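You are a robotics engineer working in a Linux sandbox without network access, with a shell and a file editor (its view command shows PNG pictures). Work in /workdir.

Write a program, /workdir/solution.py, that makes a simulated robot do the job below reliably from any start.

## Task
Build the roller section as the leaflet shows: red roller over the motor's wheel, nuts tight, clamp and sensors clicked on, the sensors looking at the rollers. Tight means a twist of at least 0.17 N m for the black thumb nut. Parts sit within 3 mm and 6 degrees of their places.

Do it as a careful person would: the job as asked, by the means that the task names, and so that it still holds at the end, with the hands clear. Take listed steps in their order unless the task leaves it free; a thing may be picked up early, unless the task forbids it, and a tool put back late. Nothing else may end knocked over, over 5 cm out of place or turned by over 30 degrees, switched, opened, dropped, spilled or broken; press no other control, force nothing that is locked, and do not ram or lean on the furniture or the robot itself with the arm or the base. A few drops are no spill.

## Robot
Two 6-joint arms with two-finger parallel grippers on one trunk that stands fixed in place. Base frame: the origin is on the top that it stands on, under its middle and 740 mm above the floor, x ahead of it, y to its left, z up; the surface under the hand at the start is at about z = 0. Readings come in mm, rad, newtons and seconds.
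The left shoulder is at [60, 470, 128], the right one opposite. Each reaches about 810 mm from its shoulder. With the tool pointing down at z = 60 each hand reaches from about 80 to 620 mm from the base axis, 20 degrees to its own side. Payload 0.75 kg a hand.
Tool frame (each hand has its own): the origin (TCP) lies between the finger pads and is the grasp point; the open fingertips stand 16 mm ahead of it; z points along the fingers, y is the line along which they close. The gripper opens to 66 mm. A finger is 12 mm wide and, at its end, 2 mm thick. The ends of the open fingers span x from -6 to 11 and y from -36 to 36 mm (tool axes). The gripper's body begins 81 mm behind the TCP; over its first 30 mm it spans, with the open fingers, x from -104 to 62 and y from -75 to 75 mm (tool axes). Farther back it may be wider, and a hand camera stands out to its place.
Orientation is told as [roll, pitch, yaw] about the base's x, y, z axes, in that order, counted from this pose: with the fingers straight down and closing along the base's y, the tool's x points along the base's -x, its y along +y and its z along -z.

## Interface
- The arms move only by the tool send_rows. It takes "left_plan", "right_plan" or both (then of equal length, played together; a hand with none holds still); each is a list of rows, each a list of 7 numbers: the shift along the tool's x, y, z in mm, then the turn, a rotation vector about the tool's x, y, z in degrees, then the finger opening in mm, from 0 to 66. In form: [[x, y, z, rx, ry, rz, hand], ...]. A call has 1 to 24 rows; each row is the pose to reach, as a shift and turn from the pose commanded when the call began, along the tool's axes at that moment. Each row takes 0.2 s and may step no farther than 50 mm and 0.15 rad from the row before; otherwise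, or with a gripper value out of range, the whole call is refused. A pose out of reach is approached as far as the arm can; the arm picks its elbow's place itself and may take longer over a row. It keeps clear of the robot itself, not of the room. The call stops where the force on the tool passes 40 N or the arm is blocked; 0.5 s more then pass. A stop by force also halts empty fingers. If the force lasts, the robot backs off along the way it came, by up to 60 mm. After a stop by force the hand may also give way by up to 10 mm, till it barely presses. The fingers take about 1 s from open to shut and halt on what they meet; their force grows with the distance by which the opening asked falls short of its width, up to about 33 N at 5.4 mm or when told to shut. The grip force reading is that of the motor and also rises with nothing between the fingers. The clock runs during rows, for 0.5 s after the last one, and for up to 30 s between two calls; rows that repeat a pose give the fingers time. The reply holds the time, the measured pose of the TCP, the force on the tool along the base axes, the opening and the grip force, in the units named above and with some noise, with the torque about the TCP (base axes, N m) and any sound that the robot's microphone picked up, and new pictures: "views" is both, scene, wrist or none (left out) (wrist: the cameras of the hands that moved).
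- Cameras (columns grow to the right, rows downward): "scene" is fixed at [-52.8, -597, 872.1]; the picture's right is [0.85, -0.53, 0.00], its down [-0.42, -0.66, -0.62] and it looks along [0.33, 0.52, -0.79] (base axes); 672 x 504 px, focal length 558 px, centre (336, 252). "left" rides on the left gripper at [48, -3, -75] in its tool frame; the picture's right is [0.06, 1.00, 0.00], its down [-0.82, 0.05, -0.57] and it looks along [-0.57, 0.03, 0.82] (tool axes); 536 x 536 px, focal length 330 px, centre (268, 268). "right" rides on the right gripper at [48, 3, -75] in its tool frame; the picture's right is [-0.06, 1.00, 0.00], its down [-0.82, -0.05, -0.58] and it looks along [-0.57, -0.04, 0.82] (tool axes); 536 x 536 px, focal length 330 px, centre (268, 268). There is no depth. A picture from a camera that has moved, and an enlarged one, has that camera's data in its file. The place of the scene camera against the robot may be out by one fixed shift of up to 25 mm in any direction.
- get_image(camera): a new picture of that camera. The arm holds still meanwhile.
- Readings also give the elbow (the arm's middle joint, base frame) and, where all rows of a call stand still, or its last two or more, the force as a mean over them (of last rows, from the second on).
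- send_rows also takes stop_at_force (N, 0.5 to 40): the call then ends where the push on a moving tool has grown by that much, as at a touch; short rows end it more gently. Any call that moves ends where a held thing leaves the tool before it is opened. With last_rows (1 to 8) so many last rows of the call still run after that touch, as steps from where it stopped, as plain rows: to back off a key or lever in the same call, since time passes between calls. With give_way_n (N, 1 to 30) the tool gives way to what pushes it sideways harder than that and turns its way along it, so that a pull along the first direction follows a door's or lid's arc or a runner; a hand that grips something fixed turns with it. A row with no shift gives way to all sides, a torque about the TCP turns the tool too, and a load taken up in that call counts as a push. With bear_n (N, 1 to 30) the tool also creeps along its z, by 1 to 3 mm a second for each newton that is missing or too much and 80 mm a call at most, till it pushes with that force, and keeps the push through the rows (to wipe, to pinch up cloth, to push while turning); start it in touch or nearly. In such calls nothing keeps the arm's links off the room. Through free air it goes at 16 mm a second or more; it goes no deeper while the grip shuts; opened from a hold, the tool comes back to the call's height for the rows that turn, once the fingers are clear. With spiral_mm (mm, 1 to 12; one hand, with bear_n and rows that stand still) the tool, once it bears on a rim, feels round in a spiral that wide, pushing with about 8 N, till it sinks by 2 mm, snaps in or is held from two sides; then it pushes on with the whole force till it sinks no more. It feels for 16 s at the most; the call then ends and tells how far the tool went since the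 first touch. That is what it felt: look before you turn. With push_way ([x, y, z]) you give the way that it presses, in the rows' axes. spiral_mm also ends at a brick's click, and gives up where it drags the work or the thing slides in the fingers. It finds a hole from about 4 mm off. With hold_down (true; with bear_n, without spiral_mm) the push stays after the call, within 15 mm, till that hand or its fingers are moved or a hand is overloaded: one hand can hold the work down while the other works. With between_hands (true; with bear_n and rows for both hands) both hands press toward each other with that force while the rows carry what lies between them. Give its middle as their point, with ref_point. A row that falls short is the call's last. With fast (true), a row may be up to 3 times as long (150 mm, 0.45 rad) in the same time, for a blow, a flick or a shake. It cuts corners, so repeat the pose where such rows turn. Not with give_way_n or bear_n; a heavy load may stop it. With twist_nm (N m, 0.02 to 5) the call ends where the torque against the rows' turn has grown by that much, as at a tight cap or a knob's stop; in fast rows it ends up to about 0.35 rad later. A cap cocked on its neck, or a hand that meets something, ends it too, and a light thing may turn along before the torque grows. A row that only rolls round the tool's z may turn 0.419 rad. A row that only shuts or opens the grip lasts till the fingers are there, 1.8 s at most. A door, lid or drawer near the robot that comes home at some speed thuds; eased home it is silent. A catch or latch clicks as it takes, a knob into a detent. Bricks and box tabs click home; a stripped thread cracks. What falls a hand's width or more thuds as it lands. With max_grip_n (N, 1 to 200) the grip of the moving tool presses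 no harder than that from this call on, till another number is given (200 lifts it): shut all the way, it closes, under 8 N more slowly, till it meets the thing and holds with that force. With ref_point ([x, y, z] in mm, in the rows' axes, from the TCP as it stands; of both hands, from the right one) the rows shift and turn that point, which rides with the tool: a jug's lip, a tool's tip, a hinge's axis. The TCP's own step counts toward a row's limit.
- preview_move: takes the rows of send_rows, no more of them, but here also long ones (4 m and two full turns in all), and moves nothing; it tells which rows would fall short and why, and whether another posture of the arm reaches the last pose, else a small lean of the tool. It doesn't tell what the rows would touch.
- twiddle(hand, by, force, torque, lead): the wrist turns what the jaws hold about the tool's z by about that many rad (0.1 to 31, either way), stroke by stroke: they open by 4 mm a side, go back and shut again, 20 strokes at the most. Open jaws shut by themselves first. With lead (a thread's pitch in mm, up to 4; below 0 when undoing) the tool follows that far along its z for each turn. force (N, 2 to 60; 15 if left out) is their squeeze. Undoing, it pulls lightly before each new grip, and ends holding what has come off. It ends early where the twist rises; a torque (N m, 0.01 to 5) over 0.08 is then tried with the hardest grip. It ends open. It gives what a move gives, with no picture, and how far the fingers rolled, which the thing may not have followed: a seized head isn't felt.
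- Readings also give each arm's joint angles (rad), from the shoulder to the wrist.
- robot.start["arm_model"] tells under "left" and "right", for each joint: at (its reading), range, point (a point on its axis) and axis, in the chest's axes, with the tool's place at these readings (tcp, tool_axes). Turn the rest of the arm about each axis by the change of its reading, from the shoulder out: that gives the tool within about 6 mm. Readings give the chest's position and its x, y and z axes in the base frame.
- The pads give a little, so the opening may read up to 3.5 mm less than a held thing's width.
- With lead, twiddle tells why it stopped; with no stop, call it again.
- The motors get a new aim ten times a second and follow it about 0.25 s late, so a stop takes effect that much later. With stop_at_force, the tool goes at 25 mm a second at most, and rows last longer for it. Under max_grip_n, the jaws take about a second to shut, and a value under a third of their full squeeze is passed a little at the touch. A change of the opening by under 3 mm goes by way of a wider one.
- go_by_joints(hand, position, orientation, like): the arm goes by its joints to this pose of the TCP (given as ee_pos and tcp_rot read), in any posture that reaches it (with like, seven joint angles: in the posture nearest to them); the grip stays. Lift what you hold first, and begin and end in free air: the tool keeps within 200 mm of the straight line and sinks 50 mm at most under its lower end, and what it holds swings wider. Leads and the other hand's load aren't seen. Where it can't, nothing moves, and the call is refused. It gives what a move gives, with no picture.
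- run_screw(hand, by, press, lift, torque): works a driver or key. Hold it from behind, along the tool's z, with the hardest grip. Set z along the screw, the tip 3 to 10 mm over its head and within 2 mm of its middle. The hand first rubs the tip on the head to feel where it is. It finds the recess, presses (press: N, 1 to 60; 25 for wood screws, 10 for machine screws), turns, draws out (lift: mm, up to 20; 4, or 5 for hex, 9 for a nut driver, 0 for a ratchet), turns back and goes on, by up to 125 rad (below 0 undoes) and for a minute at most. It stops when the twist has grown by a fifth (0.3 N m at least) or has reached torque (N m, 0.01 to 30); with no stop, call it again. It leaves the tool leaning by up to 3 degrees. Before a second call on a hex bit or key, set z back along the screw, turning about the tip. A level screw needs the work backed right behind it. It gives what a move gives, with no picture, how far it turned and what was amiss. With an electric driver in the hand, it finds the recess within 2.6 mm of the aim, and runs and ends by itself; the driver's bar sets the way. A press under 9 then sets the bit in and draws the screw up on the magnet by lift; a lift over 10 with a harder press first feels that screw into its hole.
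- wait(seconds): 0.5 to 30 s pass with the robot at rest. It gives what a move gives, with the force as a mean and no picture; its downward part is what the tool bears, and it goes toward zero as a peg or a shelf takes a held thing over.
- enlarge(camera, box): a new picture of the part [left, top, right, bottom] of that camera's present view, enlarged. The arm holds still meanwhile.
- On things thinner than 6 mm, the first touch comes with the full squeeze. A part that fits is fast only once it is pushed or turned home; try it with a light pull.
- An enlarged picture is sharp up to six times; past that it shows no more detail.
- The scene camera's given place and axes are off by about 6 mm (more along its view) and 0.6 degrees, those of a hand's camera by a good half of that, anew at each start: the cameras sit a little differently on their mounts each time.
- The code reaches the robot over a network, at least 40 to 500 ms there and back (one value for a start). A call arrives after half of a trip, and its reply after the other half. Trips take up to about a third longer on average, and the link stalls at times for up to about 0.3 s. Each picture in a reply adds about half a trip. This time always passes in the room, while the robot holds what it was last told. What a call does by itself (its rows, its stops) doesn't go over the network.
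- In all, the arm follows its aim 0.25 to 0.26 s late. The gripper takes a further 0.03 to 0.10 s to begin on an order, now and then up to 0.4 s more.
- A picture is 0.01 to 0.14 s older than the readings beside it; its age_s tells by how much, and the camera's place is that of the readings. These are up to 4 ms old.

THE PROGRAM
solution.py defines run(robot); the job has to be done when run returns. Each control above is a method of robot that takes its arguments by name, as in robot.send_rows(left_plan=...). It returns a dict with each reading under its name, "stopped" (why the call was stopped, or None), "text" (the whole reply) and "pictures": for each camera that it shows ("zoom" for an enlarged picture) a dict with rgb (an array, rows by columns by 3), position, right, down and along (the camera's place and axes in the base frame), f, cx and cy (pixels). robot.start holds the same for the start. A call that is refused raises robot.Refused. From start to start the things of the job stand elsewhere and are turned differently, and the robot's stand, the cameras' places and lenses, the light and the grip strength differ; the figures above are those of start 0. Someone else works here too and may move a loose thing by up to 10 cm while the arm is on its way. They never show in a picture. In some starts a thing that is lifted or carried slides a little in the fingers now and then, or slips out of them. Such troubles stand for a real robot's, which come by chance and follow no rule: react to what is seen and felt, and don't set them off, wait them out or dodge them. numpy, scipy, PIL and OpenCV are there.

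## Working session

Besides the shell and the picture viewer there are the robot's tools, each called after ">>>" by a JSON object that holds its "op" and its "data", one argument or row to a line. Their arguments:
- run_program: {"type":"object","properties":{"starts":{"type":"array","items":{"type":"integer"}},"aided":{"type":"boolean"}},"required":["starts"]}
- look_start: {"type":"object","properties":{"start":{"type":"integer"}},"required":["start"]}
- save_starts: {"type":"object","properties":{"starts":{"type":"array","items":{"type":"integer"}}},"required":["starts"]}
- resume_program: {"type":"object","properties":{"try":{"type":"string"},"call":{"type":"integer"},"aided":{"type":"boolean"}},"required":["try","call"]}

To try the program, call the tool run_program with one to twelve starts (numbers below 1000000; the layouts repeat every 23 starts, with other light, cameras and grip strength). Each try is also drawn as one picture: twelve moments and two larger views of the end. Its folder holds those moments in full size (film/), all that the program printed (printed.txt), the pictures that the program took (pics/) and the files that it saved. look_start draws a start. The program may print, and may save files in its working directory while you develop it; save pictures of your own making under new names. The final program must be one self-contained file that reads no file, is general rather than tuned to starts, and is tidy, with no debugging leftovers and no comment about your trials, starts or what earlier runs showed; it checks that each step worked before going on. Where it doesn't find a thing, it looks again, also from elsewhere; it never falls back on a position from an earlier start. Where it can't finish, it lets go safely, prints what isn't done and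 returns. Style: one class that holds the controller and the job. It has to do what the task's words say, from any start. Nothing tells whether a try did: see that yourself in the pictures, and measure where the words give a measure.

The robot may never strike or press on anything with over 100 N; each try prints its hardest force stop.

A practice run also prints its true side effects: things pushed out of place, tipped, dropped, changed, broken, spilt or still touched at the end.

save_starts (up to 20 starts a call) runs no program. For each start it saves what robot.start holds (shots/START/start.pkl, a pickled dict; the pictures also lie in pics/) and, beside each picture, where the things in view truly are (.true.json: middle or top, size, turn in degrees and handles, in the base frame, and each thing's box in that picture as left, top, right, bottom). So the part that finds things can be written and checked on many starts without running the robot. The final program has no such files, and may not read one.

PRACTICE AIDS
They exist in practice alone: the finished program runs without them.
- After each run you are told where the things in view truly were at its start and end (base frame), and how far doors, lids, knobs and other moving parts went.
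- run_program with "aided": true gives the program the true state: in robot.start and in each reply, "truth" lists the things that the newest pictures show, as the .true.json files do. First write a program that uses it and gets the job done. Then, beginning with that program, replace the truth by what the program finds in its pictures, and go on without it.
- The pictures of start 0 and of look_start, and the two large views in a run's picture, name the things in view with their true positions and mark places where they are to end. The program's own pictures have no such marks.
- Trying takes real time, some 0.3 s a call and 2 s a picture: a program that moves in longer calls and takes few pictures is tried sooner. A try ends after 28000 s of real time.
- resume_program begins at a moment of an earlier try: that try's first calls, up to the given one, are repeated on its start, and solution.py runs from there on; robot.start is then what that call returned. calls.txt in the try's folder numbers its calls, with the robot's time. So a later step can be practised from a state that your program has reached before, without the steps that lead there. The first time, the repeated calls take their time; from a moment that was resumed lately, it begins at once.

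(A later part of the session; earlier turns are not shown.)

```bash
cd /workdir/src; cat c1_belief.py c2_move.py
```

```text
# ------------------------------------------------------------------------------------------ job
STIFFNESS = np.array([43.0, 265.0, 227.0, 10.0, 37.0, 10.4])  # N m/rad of each joint's servo
SAG = np.array([0.0, 2.45, 1.9, 10.0, 3.0, 0.0]) * 1e-3  # rad per N m of weight
FRICTION = np.array([2.2, 10.0, 6.6, 2.5, 3.0, 2.9]) * 1e-3  # rad that an aim must lead for the joint to move
SCATTER = np.array([1.1, 1.2, 2.2, 1.8, 2.0, 1.8]) * 1e-3  # rad by which a small move misses
SLACK = spread(0.6, 0.15)  # what the arm's model leaves unexplained
SLIP = spread((4, 0.7, 4), (2, 8, 2))  # how a part may slide in the fingers
GRIP = spread(0.3, (1.0, 1.0, 0.5))  # how a part may settle in the fingers as it is lifted
WIDE, PLAY, GAP = 66.0, 12.0, 2.5  # the widest opening, that to spare around a part, the height of the last look
STROKE, TIGHT = np.radians(92), 0.23  # how far a nut is turned at a time, and the twist (N m) that ends it
TRIES = 4
NUDGES = [(0, 0), (0, 0), (0.7, 0), (-0.7, 0), (0, 0.6), (0, -0.6), (0, 0), (1.4, 0), (-1.4, 0),
          (0.8, 0.8), (-0.8, -0.8), (0.8, -0.8), (-0.8, 0.8)]  # where to feel for a seat, along the tool's x and y
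PLACES = [(460, 210, 0), (530, 400, 0), (350, 350, 0), (200, 300, 0), (290, 250, 90), (290, 420, 30), (420, 330, 60),
          (600, 330, 0), (170, 200, 60), (170, 40, 0), (450, 60, 0), (420, 500, 0)]  # where to look: x, y and yaw


class RollerSection:
    """The controller and the job. A step that fails raises RuntimeError."""

    def __init__(self, robot):
        self.robot = robot
        self.cov, self.nodes = np.zeros((0, 0)), []
        self.arms = [self.new_arm(side) for side in ("left", "right")]
        self.plate = self.new_node(np.eye(4), SLACK, name="plate", kind=PLATE, known=False)
        self.parts = [self.new_node(np.eye(4), SLACK, name=name, kind=kind, known=False, seat=None)
                      for name, kind in KINDS.items() for _ in range(kind.count)]
        self.sounds, self.done = "", 0
        self.read(robot.start)

    # ------------------------------------------------------------ what is believed
    def new_node(self, T, cov, parent=None, **more):
        """A pose in the filter, told in its parent's axes."""
        node = Bag(T=T, parent=parent, span=slice(len(self.cov), len(self.cov) + len(cov)), **more)
        self.cov = block_diag(self.cov, cov)
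        self.nodes.append(node)
        return node

    def new_arm(self, side):
        start = self.robot.start
        arm = Bag(side=side, sign=1 if side == "left" else -1, chain=read_chain(start, side), q=None, aim=None,
                  opening=WIDE, held=None, parked=False, drag=np.zeros((6, 2)), drag_cov=np.array([np.diag([f, f / 2]) ** 2 / 4 for f in FRICTION]))
        arm.mount = inv(self.tool_reading(start, side)) @ as_picture(start["pictures"][side]).told
        errors = np.r_[np.radians([0.7, 0.7, 0.7, 2, 2, 2.5]), [0.004] * 6, np.radians([0.05, 0.2, 0.5, 0.5])]
        arm.wrist = self.new_node(None, np.diag(errors ** 2), arm=arm, errors=np.zeros(len(errors)))
        arm.tool = self.new_node(np.eye(4), SLACK, arm.wrist)
        arm.camera = self.new_node(arm.mount, spread((2.6, 2.6, 5), 0.22), arm.tool)
        return arm

    def bend(self, arm, q):
        """How the true joint angles depend on the arm's error terms."""
        return np.c_[np.eye(6), np.diag(q - arm.chain.at), np.diag(weight_torques(arm.chain, q))[:, 1:5]]

    def slopes(self, node):
        """A node's pose in the base frame, and its Jacobian by the filter's state."""
        G = np.zeros((6, len(self.cov)))
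        if node is None:
            return np.eye(4), G
        if node.T is None:
            bend = self.bend(node.arm, node.arm.q)
            T, J, _ = forward(node.arm.chain, node.arm.q + bend @ node.errors)
            G[:, node.span] = adjoint(pose(turn=T[:3, :3].T)) @ J @ bend
            return T, G
        T, G = self.slopes(node.parent)
        G = adjoint(inv(node.T)) @ G
        G[:, node.span] += np.eye(6)
        return T @ node.T, G

    def where(self, node):
        return self.slopes(node)[0]

    def relative(self, node, viewer):
        """A node's pose in another's axes, with its Jacobian."""
        (A, GA), (B, GB) = self.slopes(viewer), self.slopes(node)
        T = inv(A) @ B
        return T, GB - adjoint(inv(T)) @ GA

    def loosen(self, node, cov):
        self.cov[node.span, node.span] += cov

    def restart(self, node, parent, T, cov):
        """Forgets what was believed about a node."""
        node.parent, node.T = parent, T
        self.cov[node.span] = self.cov[:, node.span] = 0
        self.loosen(node, cov)

    def attach(self, node, parent):
        """From now on the node moves with this parent."""
        A = np.eye(len(self.cov))
        node.T, A[node.span] = self.relative(node, parent)
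        node.parent, self.cov = parent, A @ self.cov @ A.T

    def things(self):
        return [node for node in [self.plate] + self.parts if node.known]

    def loose(self, name=None):
        """The known parts that lie about."""
        return [part for part in self.parts if part.known and part.parent is None and name in (None, part.name)]

    def scene(self, arm, but=None):
        """The fingers and the known things, in the axes of the arm's camera. Rollers lie on a dark tray."""
        view = inv(self.where(arm.camera))
        scene = [(fingers(round(arm.width * 2) / 2), inv(arm.camera.T))]
        scene += [(node.kind.model, view @ self.where(node)) for node in self.things() if node is not but]
        for part in self.loose():
            if part.kind.rest and abs(part.T[2, 3] - part.kind.rest) < 2.5:
                scene.append((TRAY, view @ flat(*part.T[:2, 3], 0, yaw_of(part.T @ turned(z=90)) - 90)))
        return scene

    def measure(self, arm, picture, node, more=0.0, search=None):
        """Fits a node's model to a picture, where the filter expects it; more widens that expectation."""
        T, H = self.relative(node, arm.camera)
        if node is arm.tool:
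            model, others = fingers(round(arm.width, 1), "black"), self.scene(arm)[1:]
        else:
            model, others = node.kind.model, self.scene(arm, node)
        S = H @ self.cov @ H.T + more + spread(0.02, 0.005)
        found = fit(picture, model, T, S, others, search)
        found.node, found.more, found.H, found.S, found.move = node, more, H, S, six(inv(T) @ found.T)
        return found

    def accept(self, found):
        """Takes a measurement into the filter."""
        self.loosen(found.node, found.more)
        gain = self.cov @ found.H.T @ np.linalg.inv(found.S)
        change = gain @ found.move
        self.cov -= gain @ (found.S - found.cov) @ gain.T
        self.cov = (self.cov + self.cov.T) / 2
        for node in self.nodes:
            if node.T is None:
                node.errors = node.errors + change[node.span]
            else:
                node.T = node.T @ step(change[node.span])

    def observe(self, arm, picture, node, least=0.55, search=None):
        """Measures a node and, where the picture bears it out, takes that in."""
        found = self.measure(arm, picture, node, search=search)
        if found.support > least:
            self.accept(found)
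        return found.support > least

    # ------------------------------------------------------------ readings and pictures
    @staticmethod
    def tool_reading(reply, side):
        return pose(reply[side + "_ee_pos"], Rotation.from_euler("xyz", reply[side + "_tcp_rot"]).as_matrix() @ TOOL_DOWN)

    def read(self, reply):
        """Takes in a reply's readings; the joint angles are sharpened by the tool's pose."""
        self.reply = reply
        self.sounds += reply.get("text", "")
        for arm in self.arms:
            q = np.array(reply[arm.side + "_joint angles"], float)[JOINTS]
            T, J, _ = forward(arm.chain, q)
            weights = np.r_[[1 / 0.07] * 3, [1 / 0.0006] * 3]
            rows = np.vstack([J * weights[:, None], np.eye(6) / 0.0005])
            miss = np.r_[between(T, self.tool_reading(reply, arm.side)) * weights, np.zeros(6)]
            self.arrive(arm, q + np.linalg.lstsq(rows, miss, rcond=None)[0])
            arm.width = float(reply[arm.side + "_width"])
        return reply

    def arrive(self, arm, q):
        """The farther an arm has gone, the less its local errors are known."""
        if arm.q is not None:
            gone = length((q - arm.q) * (1.5, 1.5, 0.7, 1, 0.7, 0.4))
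            keep, span = np.exp(-gone / 0.8), arm.tool.span
            arm.tool.T = step(six(arm.tool.T) * keep)
            self.cov[span] *= keep
            self.cov[:, span] *= keep
            self.loosen(arm.tool, (1 - keep ** 2) * SLACK)
            arm.drag_cov += np.array([np.diag([f, f / 2]) ** 2 for f in FRICTION]) * (0.001 + 0.06 * min(gone, 1))
        arm.q = q

    def look(self, arm):
        """A new picture of the hand's camera, with fresh readings."""
        self.read(self.robot.send_rows(**{arm.side + "_plan": [[0, 0, 0, 0, 0, 0, arm.opening]]}, views="wrist"))
        return as_picture(self.reply["pictures"][arm.side])
    # ------------------------------------------------------------ moving
    def joints_for(self, arm, T, near=None):
        """The joint readings at which the tool truly has this pose, or None."""
        chain, goal, q = arm.chain, T @ inv(arm.tool.T), near
        if near is None:
            q = np.array([0.0, 0.2, 1.3, 0.0, 1.6, 0.0])
            heading = lambda P: np.arctan2(*(P[:2, 3] - chain.point[0, :2])[::-1])
            q[0] = (heading(goal) - heading(forward(chain, q)[0])) * chain.axis[0, 2]
            now, J, _ = forward(chain, q)
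            q[ROLL] = between(now, goal)[3:] @ J[3:, ROLL]
        true = backward(chain, goal, q)
        if true is None:
            return None
        if near is None:
            true[ROLL] = wrap(true[ROLL], 2 * np.pi)
        q = true - arm.wrist.errors[:6]
        return true - self.bend(arm, q) @ arm.wrist.errors

    def reaches(self, arm, T, elbow=0.6):
        """The joint readings for a pose that is well within reach, or None. The upper arm mustn't lean far back."""
        q = self.joints_for(arm, T)
        if q is not None and q[ELBOW] > elbow and q[SHOULDER] > -0.75:
            if (q > arm.chain.limits[:, 0] + 0.1).all() and (q < arm.chain.limits[:, 1] - 0.1).all():
                return q
        return None

    def aim_for(self, arm, q, way=0.0):
        """The joint aims that hold the arm at q, or that bring it there against friction going this way."""
        return q - SAG * weight_torques(arm.chain, q) - arm.drag[:, 0] + way * (FRICTION + arm.drag[:, 1])

    def send(self, arm, aims, **options):
        """Plays joint aims as rows."""
        poses = [arm.aim]
        for aim in aims:
            last = poses[-1]
            change = six(inv(last) @ forward(arm.chain, aim)[0])
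            n = int(max(length(change[:3]) / 48, length(change[3:]) / (0.42 if "fast" in options else 0.14))) + 1
            poses += [last @ step(change * k / n) for k in range(1, n + 1)]
        for k in range(1, len(poses), 20):
            rows = [six(inv(arm.aim) @ T) * np.r_[1, 1, 1, [180 / np.pi] * 3] for T in poses[k:k + 20]]
            plan = [[float(v) for v in row] + [arm.opening] for row in rows]
            self.read(self.robot.send_rows(**{arm.side + "_plan": plan}, **options))
            arm.aim, arm.parked = poses[k:k + 20][-1], False
            if self.reply["stopped"]:
                arm.aim = self.tool_reading(self.reply, arm.side)
                raise RuntimeError(f"the {arm.side} arm was stopped: {self.reply['stopped']}")

    def jump(self, arm, q):
        """Goes to these joint readings by the robot's own path, which also makes the commanded pose known."""
        T = forward(arm.chain, self.aim_for(arm, q))[0]
        angles = Rotation.from_matrix(T[:3, :3] @ TOOL_DOWN).as_euler("xyz")
        self.read(self.robot.go_by_joints(hand=arm.side, position=T[:3, 3].tolist(), orientation=angles.tolist(),
                                          like=np.insert(q, 2, 0.0).tolist()))
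        arm.aim = self.tool_reading(self.reply, arm.side) if self.reply["stopped"] else T

    def drive(self, arm, path, free=True):
        """Leads the joints along a path and leaves them in the middle of their friction. In free air it learns it."""
        aims, way, last, begin = [], np.zeros(6), arm.q, arm.q
        for q in path:
            moves = np.abs(q - last) > 3e-4
            way, last = np.where(moves, np.sign(q - last), way), np.where(moves, q, last)
            aims.append(self.aim_for(arm, q, way))
        self.send(arm, aims + [aims[-1]] * 2 + [self.aim_for(arm, path[-1])])
        for j in np.flatnonzero(way * free):
            slope, cov = np.array([1.0, -way[j]]), arm.drag_cov[j]
            noise = SCATTER[j] * (1 if abs(path[-1][j] - begin[j]) < 0.03 else 2)
            gain = cov @ slope / (slope @ cov @ slope + noise ** 2)
            arm.drag[j] += gain * np.clip(arm.q[j] - path[-1][j], -FRICTION[j] - noise, FRICTION[j] + noise)
            arm.drag[j, 1] = np.clip(arm.drag[j, 1], -0.6 * FRICTION[j], FRICTION[j])
            cov -= np.outer(gain, slope @ cov)

    def line(self, arm, q, A, B, pace):
        """Joint readings along the straight line from pose A, at q, to pose B or as near as the arm reaches."""
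        inward = unit((arm.chain.point[0] - B[:3, 3]) * (1, 1, 0))
        ends = (self.joints_for(arm, pose(inward * short) @ B) for short in range(0, 80, 8))
        end = next((end for end in ends if end is not None and end[ELBOW] > 0.35), None)
        if end is None:
            raise RuntimeError(f"the {arm.side} arm can't reach there")
        turn = max(np.abs(end - q).max(), length(between(A, B)[3:]))
        n = int(1.3 * max(length(B[:3, 3] - A[:3, 3]) / pace, turn / 0.13)) + 2
        path, first, last = [], *(forward(arm.chain, at)[0] for at in (q, end))
        for t in np.arange(1, n) / n:
            t -= 0.05 * np.sin(2 * np.pi * t)
            near = q + t * (end - q)
            T = pose(first[:3, 3] + t * (last[:3, 3] - first[:3, 3]), forward(arm.chain, near)[0][:3, :3])
            found = backward(arm.chain, T, near)
            path.append(near if found is None else found)
        return path + [end]

    def move(self, arm, *goals, pace=35.0, free=True):
        """Takes the tool through these poses along straight lines."""
        path, A = [arm.q], self.where(arm.tool)
        for B in goals:
            path += self.line(arm, path[-1], A, B, pace)
            A = B
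        self.drive(arm, path[1:], free)

    def servo(self, arm, goal, points=((0, 0, 0),), tolerance=0.4, gap=0.0):
        """Lines these points of the tool up with where they are at the goal, which a dip by the gap then reaches.

        Small moves scatter, so it uses few joints and goes on till one comes out well. Returns their number.
        """
        arms = np.asarray(points, float) @ goal[:3, :3].T
        rows = [np.c_[np.eye(3), -skew(r)] / [[tolerance], [tolerance], [1.5]] / np.sqrt(len(arms)) for r in arms]
        rows = np.vstack(rows + [np.c_[np.zeros((3, 3)), np.eye(3) / np.radians(1.5)]])
        for count in range(14):
            J = forward(arm.chain, arm.q)[1]
            swing, height = J[:, SHOULDER] / J[2, SHOULDER], np.eye(6)[2]
            W = np.vstack([rows - np.outer(rows @ swing, height), height / 1.8])
            miss = W @ (between(self.where(arm.tool), goal) + gap * swing)
            if length(miss) < 1 + 0.04 * count:
                break
            options = []
            for chosen in list(itertools.product((False, True), repeat=6))[1:]:
                j, change = np.flatnonzero(chosen), np.zeros(6)
                A = W @ J[:, j]
                change[j] = np.linalg.lstsq(A, miss, rcond=None)[0]
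                options.append((length(A @ change[j] - miss) ** 2 + 0.5 * ((A * SCATTER[j]) ** 2).sum(), change))
            self.drive(arm, [arm.q + min(options, key=lambda option: option[0])[1]])
        return count

    def dip(self, arm, depth):
        """Lowers the tool by the shoulder alone, so that the other joints stay where they are."""
        change = -depth / forward(arm.chain, arm.q)[1][2, SHOULDER] * np.eye(6)[SHOULDER]
        self.drive(arm, [arm.q + change * t for t in (0.5, 1.0)], free=depth < 0)

    def bearing(self, arm, force):
        """The joint aims at which the tool, where it stands, pushes straight down with this force (N)."""
        lead = -force * forward(arm.chain, arm.q)[1][2] * 1e-3 / STIFFNESS
        return self.aim_for(arm, arm.q, np.clip(lead / FRICTION, -1, 1) * (np.arange(6) < 3)) + lead

    def press(self, arm, force):
        """Pushes down, then eases off."""
        self.send(arm, [self.bearing(arm, force * t) for t in (0.2, 0.4, 0.6, 0.8, 1, 1, 1)])
        self.send(arm, [self.bearing(arm, 0)] * 2)

    def roll(self, arm, angle, force=0.0):
        """Turns the upright tool clockwise, pushing down with this force. Returns the twist (N m) that it meets."""
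        way = -np.sign(forward(arm.chain, arm.q)[1][5, ROLL])
        aim = self.bearing(arm, force) + way * angle * np.eye(6)[ROLL]
        self.send(arm, [aim] * 2, fast=True)
        return way * (aim - self.aim_for(arm, arm.q))[ROLL] * STIFFNESS[ROLL]

    def set_fingers(self, arm, opening):
        arm.opening = float(opening)
        self.read(self.robot.send_rows(**{arm.side + "_plan": [[0, 0, 0, 0, 0, 0, arm.opening]]}))

    def relief(self):
        """The height of the known things on a 5 mm grid, widened by a margin."""
        things = [node for node in self.things() if all(node is not arm.held for arm in self.arms)]
        solids = [put(T, s.corners) for node in things for T in [self.where(node)] for s in node.kind.model.solids]
        solids.sort(key=lambda corners: corners[:, 2].max())
        heights = draw(np.zeros((300, 180), np.float32), [c[:, :2] / 5 + (10, 150) for c in solids],
                       [float(c[:, 2].max()) for c in solids])
        return cv2.dilate(heights, cv2.getStructuringElement(cv2.MORPH_ELLIPSE, (9, 9)))

    def headroom(self, arm, A, B):
        """The height at which the tool, with what it holds, clears everything between two poses."""
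        points = np.array([(x, s * (max(arm.width, arm.opening) / 2 + y), z)
                           for s in (-1, 0, 1) for x, y, z in ((3, 2, 16), (-12, 14, -15), (15, 14, -15))])
        if arm.held:
            points = np.vstack([points, put(arm.held.T, arm.held.kind.model.rows[::20, :3])])
        relief, need = self.relief(), 0.0
        q = self.joints_for(arm, A)
        poses = [A, B] + [forward(arm.chain, at)[0] for at in self.line(arm, arm.q if q is None else q, A, B, 20)]
        for T in poses:
            P = put(T, points)
            column, row = np.clip(P[:, :2] / 5 + (10, 150), 0, (179, 299)).astype(int).T
            floor = np.maximum(relief[row, column], 25 if arm.held else 60)
            need = max(need, (floor - P[:, 2]).max() + T[2, 3] + 16)
        return need

    def route(self, arm, goal):
        """Poses that lead up as far as needed, across, and down to the goal, keeping wide of the leaflet."""
        way = [self.where(arm.tool), goal]
        if length(way[0][:2, 3] - goal[:2, 3]) > 80:
            way[1:1] = [pose((440 - T[0, 3], 0, 0)) @ T for T in way if T[0, 3] > 500]
        height = max(self.headroom(arm, A, B) for A, B in zip(way, way[1:]))
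        high = [raised(T, max(0, height - T[2, 3])) for T in way]
        return high[int(way[0][2, 3] > height - 3):-1] + high[-1:] * int(goal[2, 3] < height - 3) + [goal]

    def travel(self, arm, goal):
        """Takes an arm to the goal, with the other one out of its way."""
        for other in self.arms:
            if other is not arm:
                self.park(other)
        self.move(arm, *self.route(arm, goal))

    def park(self, arm):
        if not arm.parked:
            goal = flat(290, 400 * arm.sign, 190, -20 * arm.sign) @ pose(turn=TOOL_DOWN)
            self.move(arm, *self.route(arm, goal))
            arm.parked = True

    def view(self, arm, at, distance, yaw=0.0, pitches=(10, 0, -10, -20, -30), lean=0.0):
        """Takes the camera to where it has this point in the clear part of its picture; False if it can't."""
        ray = arm.camera.T[:3, :3] @ unit(np.array([0, -0.33, 1.0]))
        for pitch in pitches:
            R = (turned(z=yaw) @ turned(lean, pitch))[:3, :3] @ TOOL_DOWN
            T = pose(at - R @ (arm.camera.T[:3, 3] + distance * ray), R)
            if self.reaches(arm, T) is not None and clearance(KEEP_OFF, put(T, hand_points(WIDE))).min() > 15:
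                arm.opening = WIDE
                self.travel(arm, T)
                return True
        return False
```

```bash
cd /workdir/src; cat c3_find.py c4_job.py
```

```text
    # ------------------------------------------------------------ finding things
    def see_fingers(self, arm, picture):
        """The fingers' edges tell where the camera sits on the hand."""
        return self.observe(arm, picture, arm.tool, 0.65)

    def find_plate(self):
        arm = self.arms[0]
        for at in ((300, 30, 0), (300, 130, 0), (300, -40, 0), (200, 30, 0), (400, 100, 0)):
            if not self.view(arm, np.array(at, float), 330, -10):
                continue
            picture = self.look(arm)
            for _, T in spot(picture, self.where(arm.camera), self.scene(arm), PLATE, [flat(0, 0, PLATE_TOP)])[:3]:
                self.restart(self.plate, None, T, spread((60, 60, 0.1), (0.02, 0.02, 10)))
                if self.observe(arm, picture, self.plate, 0.75, spread(8, 3)):
                    self.plate.known = True
                    return
        raise RuntimeError("the plate wasn't found")

    def calibrate(self, arm):
        """Looks at the plate from several sides, which shows the arm's errors."""
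        good = 0
        for along, distance, yaw, pitch, lean in ((40, 300, 10, 0, 0), (90, 210, 25, -5, -15), (110, 190, 0, 15, 10),
                                                  (60, 200, 90, 0, 0), (80, 230, 120, -20, 0), (90, 190, -60, 0, 0),
                                                  (130, 170, -90, 0, 15), (20, 170, 10, 0, -15)):
            at = put(self.where(self.plate), (-arm.sign * along, 0, 0))
            if self.view(arm, at, distance, -arm.sign * yaw, (pitch, pitch - 10, pitch + 10), arm.sign * lean):
                picture = self.look(arm)
                if good in (0, 4):
                    self.see_fingers(arm, picture)
                good += self.observe(arm, picture, self.plate, 0.7)
        if good < 4:
            raise RuntimeError(f"the {arm.side} camera doesn't make out the plate")

    def lay(self, part, T, mm=4.0, degrees=5.0):
        """Takes a part to lie loose at about this pose."""
        self.restart(part, None, T, level_spread(T, (mm, mm, 2 if part.kind.rest else 0.3), (0.2, 0.2, degrees)))
        part.known = True

    def in_sight(self, arm, picture, part):
        T = self.relative(part, arm.camera)[0]
        return in_sight(picture, part.kind.model, T, self.scene(arm, part))

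    def taken(self, kind, T):
        """Whether a part of this kind at this pose would be where a known one is."""
        points = put(T, kind.model.rows[::10, :3])
        return any((clearance(part.kind.model.solids, put(inv(self.where(part)), points)) < 3).mean() > 0.25
                   for part in self.parts if part.known)

    def notice(self, arm, picture, names):
        """Adds the parts of these kinds that a picture shows and that aren't known yet."""
        camera = self.where(arm.camera)
        for name in names:
            kind, missing = KINDS[name], [part for part in self.parts if part.name == name and not part.known]
            for _, T in spot(picture, camera, self.scene(arm), kind, [flat(0, 0, kind.rest)]) if missing else []:
                if missing and not self.taken(kind, T):
                    part = missing[-1]
                    self.lay(part, T)
                    found = self.measure(arm, picture, part) if self.in_sight(arm, picture, part) > 0.75 else None
                    part.known = bool(found) and found.support > 0.64 and found.count > 8
                    if part.known:
                        self.lay(missing.pop(), camera @ found.T)

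    def review(self, arm, picture):
        """Forgets the loose parts that a picture should show from near by but doesn't, and looks for them."""
        for part in self.loose():
            if self.relative(part, arm.camera)[0][2, 3] < 230 and self.in_sight(arm, picture, part) > 0.75:
                self.lay(part, part.T)
                part.known = self.observe(arm, picture, part, 0.5)
        self.notice(arm, picture, KINDS)

    def search(self, names, places):
        """Looks at one place after the other, until all parts of these kinds are known."""
        for x, y, yaw in places:
            if all(part.known for part in self.parts if part.name in names):
                break
            arm = self.arms[int(y < 0)]
            if self.view(arm, np.array([x, y, 0.0]), 320, -arm.sign * yaw):
                self.notice(arm, self.look(arm), names)

    def survey(self):
        for sign in (-1, 1):
            self.search(KINDS, [(x, sign * y, yaw) for x, y, yaw in PLACES[:4]])
        self.search(KINDS, [(x, sign * y, yaw) for sign in (1, -1) for x, y, yaw in PLACES[4:]])

    # ------------------------------------------------------------ choosing a way
    def obstacles(self, near, but):
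        """The solids that a hand at this point has to keep off."""
        placed = [(node, self.where(node)) for node in self.things() if node is not but]
        solids = [moved(s, T) for node, T in placed if length(T[:2, 3] - near[:2]) < 300 for s in node.kind.model.solids]
        return KEEP_OFF[1:] + [s for s in solids if length(np.clip(near, s.corners.min(0), s.corners.max(0)) - near) < 110]

    def effort(self, arm, T, kind, obstacles):
        """How awkward it is to have the tool at this pose, and above it; infinite if it can't be."""
        tilt = np.degrees(np.arccos(np.clip(-T[2, 2], -1, 1)))
        high = raised(T, max(45, 75 + np.ptp(kind.model.corners[:, 2]) - T[2, 3]))
        if tilt > 33 or length(put(high, (0, 0, -200)) - arm.chain.point[SHOULDER]) > 640:
            return np.inf
        joints = [self.reaches(arm, P, elbow) for P, elbow in ((T, 0.6), (high, 0.4))]
        if any(q is None for q in joints):
            return np.inf
        room = clearance(obstacles, put(T, hand_points(kind.width + PLAY))).min()
        return tilt / 20 + 0.2 * joints[0][ROLL] ** 2 + 8 * max(0, 1.25 - joints[0][ELBOW]) ** 2 + 4 * np.exp(-room / 5)

    def ways(self, parts, seat, arms):
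        """Ways for one hand to take one of these loose parts to a seat, the best first."""
        kind, ways = parts[0].kind, []
        around = [self.obstacles(T[:3, 3], parts[0] if T is seat else part) for part, T in
                  [(part, part.T) for part in parts] + [(None, seat)]]
        for arm in arms:
            taking = functools.cache(lambda k, key: self.effort(arm, np.reshape(key, (4, 4)), kind, around[k]))
            for grasp in kind.grasps:
                placing = self.effort(arm, seat @ grasp, kind, around[-1])
                for (k, part), turn in itertools.product(enumerate(parts), kind.turns) if placing < np.inf else []:
                    T = part.T @ turn @ grasp
                    if not kind.rest or T[2, 2] < -0.98:
                        cost = placing + taking(k, tuple(T.round(3).ravel()))
                        ways += [Bag(cost=cost, arm=arm, part=part, turn=turn, grasp=grasp)] * int(cost < np.inf)
        return sorted(ways, key=lambda way: way.cost)

    def relay(self, parts, seat):
        """A way to put one of these parts down where the other hand can take it on to its seat, and that spot."""
        kind, best = parts[0].kind, (np.inf, None, None)
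        size = length(kind.model.corners[:, :2]).max()
        spots = [np.array([x, y, 8.0]) for y in (0, 30, -30, 60, -60) for x in (165, 135, 195)]
        room = lambda at: min(35, clearance(self.obstacles(at, None), at[None])[0] - size)
        for at in sorted(spots, key=lambda at: -room(at)):
            for yaw in range(-90, -90 + kind.period, 30):
                spot = flat(*at[:2], kind.rest, yaw)
                outline = put(spot, kind.model.rows[::10, :3])
                if clearance(self.obstacles(at, None), outline).min() < 10:
                    continue
                onward = self.ways([Bag(kind=kind, T=spot)], seat, self.arms)
                ways = self.ways(parts, spot, self.arms) if onward else []
                if ways and ways[0].cost + onward[0].cost < best[0]:
                    best = ways[0].cost + onward[0].cost, ways[0], spot
            if best[0] < np.inf:
                break
        return best

    # ------------------------------------------------------------ handling parts
    def pick(self, way):
        """Grips a loose part. False if it no longer lies where it was seen."""
        arm, part, grasp = way.arm, way.part, way.grasp
        kind, seen = part.kind, part.T @ way.turn
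        self.lay(part, seen)
        goal = lambda height: raised(self.where(part) @ grasp, height)
        top = put(seen, kind.model.corners)[:, 2].max() - put(goal(0), FINGERTIP)[2]
        arm.opening = WIDE
        self.travel(arm, goal(top + 35))
        picture = self.look(arm)
        self.review(arm, picture)
        if not part.known or length(between(seen, part.T)[:3]) > 25 or not self.observe(arm, picture, part, 0.5):
            return False
        arm.opening = min(WIDE, kind.width + PLAY)
        for height in (top + 5, 0):
            self.move(arm, goal(height), pace=15)
            if not self.observe(arm, self.look(arm), part, 0.45):
                self.move(arm, goal(top + 35), pace=15)
                return False
        self.servo(arm, goal(0), tolerance=0.7)
        arm.held, part.home = part, part.T
        self.set_fingers(arm, 0)
        if not self.grips(arm):
            raise RuntimeError(f"the {part.name} isn't gripped as it should be")
        self.loosen(part, level_spread(part.T, (1.5, 1.5, 0.1), (0.3, 0.3, 2)))
        self.observe(arm, self.look(arm), part, 0.4)
        self.attach(part, arm.tool)
        self.loosen(part, adjoint(grasp) @ GRIP @ adjoint(grasp).T)
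        return True

    def grips(self, arm):
        return arm.opening == 0 and -4.5 < arm.width - arm.held.kind.width < 2.5

    def track(self, arm, picture):
        """Measures how the held part sits in the fingers, and whether it has slid."""
        part = arm.held
        carry = adjoint(inv(part.T))
        firm, slid = (self.measure(arm, picture, part, more) for more in (0.0, carry @ SLIP @ carry.T))
        far = slid.move @ np.linalg.solve(firm.S + slid.cov, slid.move) > 20
        found = slid if far and slid.support > firm.support else firm
        if found.support > 0.4:
            self.accept(found)
        return found.support > 0.4

    def sight(self, arm, guides):
        """Looks at the held part and at what it goes onto."""
        picture = self.look(arm)
        seen = [self.observe(arm, picture, node) for node in [self.plate] + guides]
        if not any(seen):
            raise RuntimeError("the plate can't be made out")
        if not self.track(arm, picture):
            raise RuntimeError(f"the {arm.held.name} can't be made out in the fingers")

    def seat_pose(self, kind, seat, guides):
        """Where a seat is in the base frame, given how the frames that carry it have come to sit."""
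        pegs = put(seat, kind.pegs)
        if guides:
            nearest = [min(guides, key=lambda frame: abs(frame.seat[1, 3] - peg[1])) for peg in pegs]
            shifts = np.array([put(frame.T @ inv(frame.seat), peg) - peg for frame, peg in zip(nearest, pegs)])
            span = pegs[1] - pegs[0]
            yaw = np.degrees(np.cross(span, shifts[1] - shifts[0])[2] / (span @ span))
            seat = seat @ flat(*shifts.mean(0)[:2], 0, yaw)
        return self.where(self.plate) @ seat

    def insert(self, arm, seat, guides):
        """Lines the held part up over its seat and dips it, here and there if need be, till it goes in."""
        part, kind = arm.held, arm.held.kind
        aside = 4 * np.sign(seat[1, 3]) * ("frame" in part.name)
        goal = lambda height, y=0.0: self.seat_pose(kind, seat, guides) @ pose((0, y, height)) @ inv(part.T)
        heights = lambda: put(inv(self.seat_pose(kind, seat, guides)) @ self.where(part), kind.pegs)[:, 2]
        self.travel(arm, goal(kind.rim + 26, aside))
        self.sight(arm, guides)
        self.move(arm, goal(kind.rim + GAP + 2, aside), pace=12)
        for nudge in NUDGES:
            for _ in range(2):
                for _ in range(4):
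                    if heights().min() < kind.rim + 1:
                        self.dip(arm, heights().min() - kind.rim - GAP - 0.5)
                self.sight(arm, guides)
                target = flat(*goal(0)[:2, :2] @ nudge) @ goal(kind.rim)
                far = length(between(self.where(arm.tool), target)[:2]) > 2
                self.servo(arm, target, put(part.T, kind.pegs), 0.35, GAP)
                if not far:
                    break
            for _ in range(2):
                if heights().mean() > kind.rim - 3:
                    self.dip(arm, heights().mean() - kind.rim + 4.5)
            self.loosen(arm.tool, SLACK / 4)
            self.sight(arm, guides)
            if heights().max() < kind.rim - 1.7:
                if part.name == "nut" or self.push_home(arm, goal(0), guides, heights):
                    return
                self.move(arm, goal(kind.rim + GAP + 1), pace=5, free=False)
            self.loosen(arm.tool, SLACK / 4)
        raise RuntimeError(f"the {part.name} doesn't go onto its seat")

    def push_home(self, arm, goal, guides, heights):
        """Lowers a part that has entered its seat and presses it. True if it is down and, where it should, has clicked."""
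        self.sounds = ""
        self.move(arm, goal, pace=5, free=False)
        for force in (18, 28) if arm.held.kind.click else (6,):
            self.press(arm, force)
            if "snap" in self.sounds:
                break
        self.loosen(arm.tool, SLACK / 4)
        self.sight(arm, guides)
        return "snap" in self.sounds if arm.held.kind.click else heights().max() < 1.7

    def tighten(self, arm):
        """Runs the held nut down its stud, stroke by stroke as the frame leaves room, till it takes the twist."""
        part = arm.held
        grasp = min(part.kind.grasps, key=lambda grasp: length(six(grasp @ part.T)))
        start = self.where(self.plate) @ part.seat @ flat(0, 0, 0.5, np.degrees(STROKE / 2)) @ grasp
        self.press(arm, 4)
        self.roll(arm, STROKE / 2, 2)
        self.attach(part, self.plate)
        for _ in range(45):
            self.set_fingers(arm, part.kind.width + 8)
            self.roll(arm, between(start, self.where(arm.tool))[5])
            if length(between(start, self.where(arm.tool))[:3] * (1, 1, 0.7)) > 1.3:
                self.move(arm, start)
            self.set_fingers(arm, 0)
            if not self.grips(arm):
                break
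            if self.roll(arm, 0.06) > TIGHT or self.roll(arm, STROKE - 0.06, 2) > TIGHT and self.roll(arm, 0.06) > TIGHT:
                part.seat = part.seat @ turned(z=yaw_of(inv(self.where(self.plate)) @ self.where(arm.tool)))
                self.restart(part, self.plate, part.seat, spread((0.3, 0.3, 2), (0.5, 0.5, 10)))
                return
        raise RuntimeError("the nut doesn't get tight")

    def release(self, arm, parent):
        """Opens the fingers and lifts them clear of the part."""
        part = arm.held
        self.attach(part, parent)
        self.loosen(part, spread(0.7, 0.7))
        arm.held = None
        self.set_fingers(arm, min(WIDE, part.kind.width + PLAY - 2))
        self.move(arm, raised(self.where(arm.tool), 30), pace=10)

    def set_down(self, arm, spot):
        """Puts the held part on the table."""
        part = arm.held
        goal = lambda height: raised(spot, height) @ inv(part.T)
        self.travel(arm, goal(12))
        picture = self.look(arm)
        self.track(arm, picture)
        self.move(arm, goal(-1), pace=5, free=False)
        self.release(arm, None)
        self.lay(part, flat(*part.T[:2, 3], part.kind.rest, yaw_of(part.T)))

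    def inspect(self, arm, part):
        """Checks that a part sits in its place."""
        arm.opening = WIDE
        self.move(arm, raised(self.where(arm.tool), 25))
        picture = self.look(arm)
        self.observe(arm, picture, self.plate)
        if not self.observe(arm, picture, part, 0.5):
            raise RuntimeError(f"the {part.name} isn't seen in its place")
        points = part.kind.model.corners * ((0, 0, 1) if part.name == "nut" else 1)
        off = put(part.T, points) - put(part.seat, points)
        if np.abs(off).max() > 2.5:
            raise RuntimeError(f"the {part.name} doesn't sit right")

    def fetch(self, name, seat):
        """Gets a part of this kind into a hand that can take it to the seat, if need be by way of the table."""
        for _ in range(8):
            if not self.loose(name):
                self.search([name], [(x, sign * y, yaw) for sign in (-1, 1) for x, y, yaw in PLACES])
            if not self.loose(name):
                raise RuntimeError(f"no {name} is found")
            ways, spot = self.ways(self.loose(name), seat, self.arms), None
            if not ways or ways[0].cost > 8:
                cost, way, spot = self.relay(self.loose(name), seat)
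                ways, spot = (ways, None) if ways and ways[0].cost < cost + 4 else ([way], spot)
            if ways[0] is None:
                raise RuntimeError(f"the {name} is out of reach")
            if self.pick(ways[0]):
                if spot is None:
                    return ways[0].arm
                self.set_down(ways[0].arm, spot)
        raise RuntimeError(f"the {name} can't be picked up")

    def free_hands(self):
        """Puts back what a hand still holds, or looks for what it has lost."""
        for arm in self.arms:
            part = arm.held
            if part and self.grips(arm) and part.parent is arm.tool:
                self.set_down(arm, part.home)
            elif part:
                arm.held, part.known = None, False
                self.set_fingers(arm, min(WIDE, part.kind.width + PLAY))
                at = self.where(arm.tool)[:3, 3] * (1, 1, 0)
                self.move(arm, raised(self.where(arm.tool), 30), pace=15)
                if self.view(arm, at, 240):
                    self.notice(arm, self.look(arm), [part.name])

    def mount(self, name, seat, carriers):
        guides = [part for part in self.parts if part.name in carriers]
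        for left in range(TRIES - 1, -1, -1):
            try:
                self.free_hands()
                arm = self.fetch(name, self.seat_pose(KINDS[name], seat, guides))
                part = arm.held
                self.insert(arm, seat, guides)
                part.seat = seat
                if name == "nut":
                    self.tighten(arm)
                self.release(arm, self.plate)
                break
            except RuntimeError:
                if not left:
                    raise
        self.inspect(arm, part)

    def prepare(self):
        for arm in self.arms:
            self.see_fingers(arm, as_picture(self.robot.start["pictures"][arm.side]))
            self.jump(arm, self.joints_for(arm, raised(self.where(arm.tool), 5)))
        self.find_plate()
        for arm in self.arms:
            self.calibrate(arm)
        self.survey()

    def build(self):
        self.prepare()
        for name, seat, carriers in STEPS:
            self.mount(name, seat, carriers)


def run(robot):
    RollerSection(robot).build()
```

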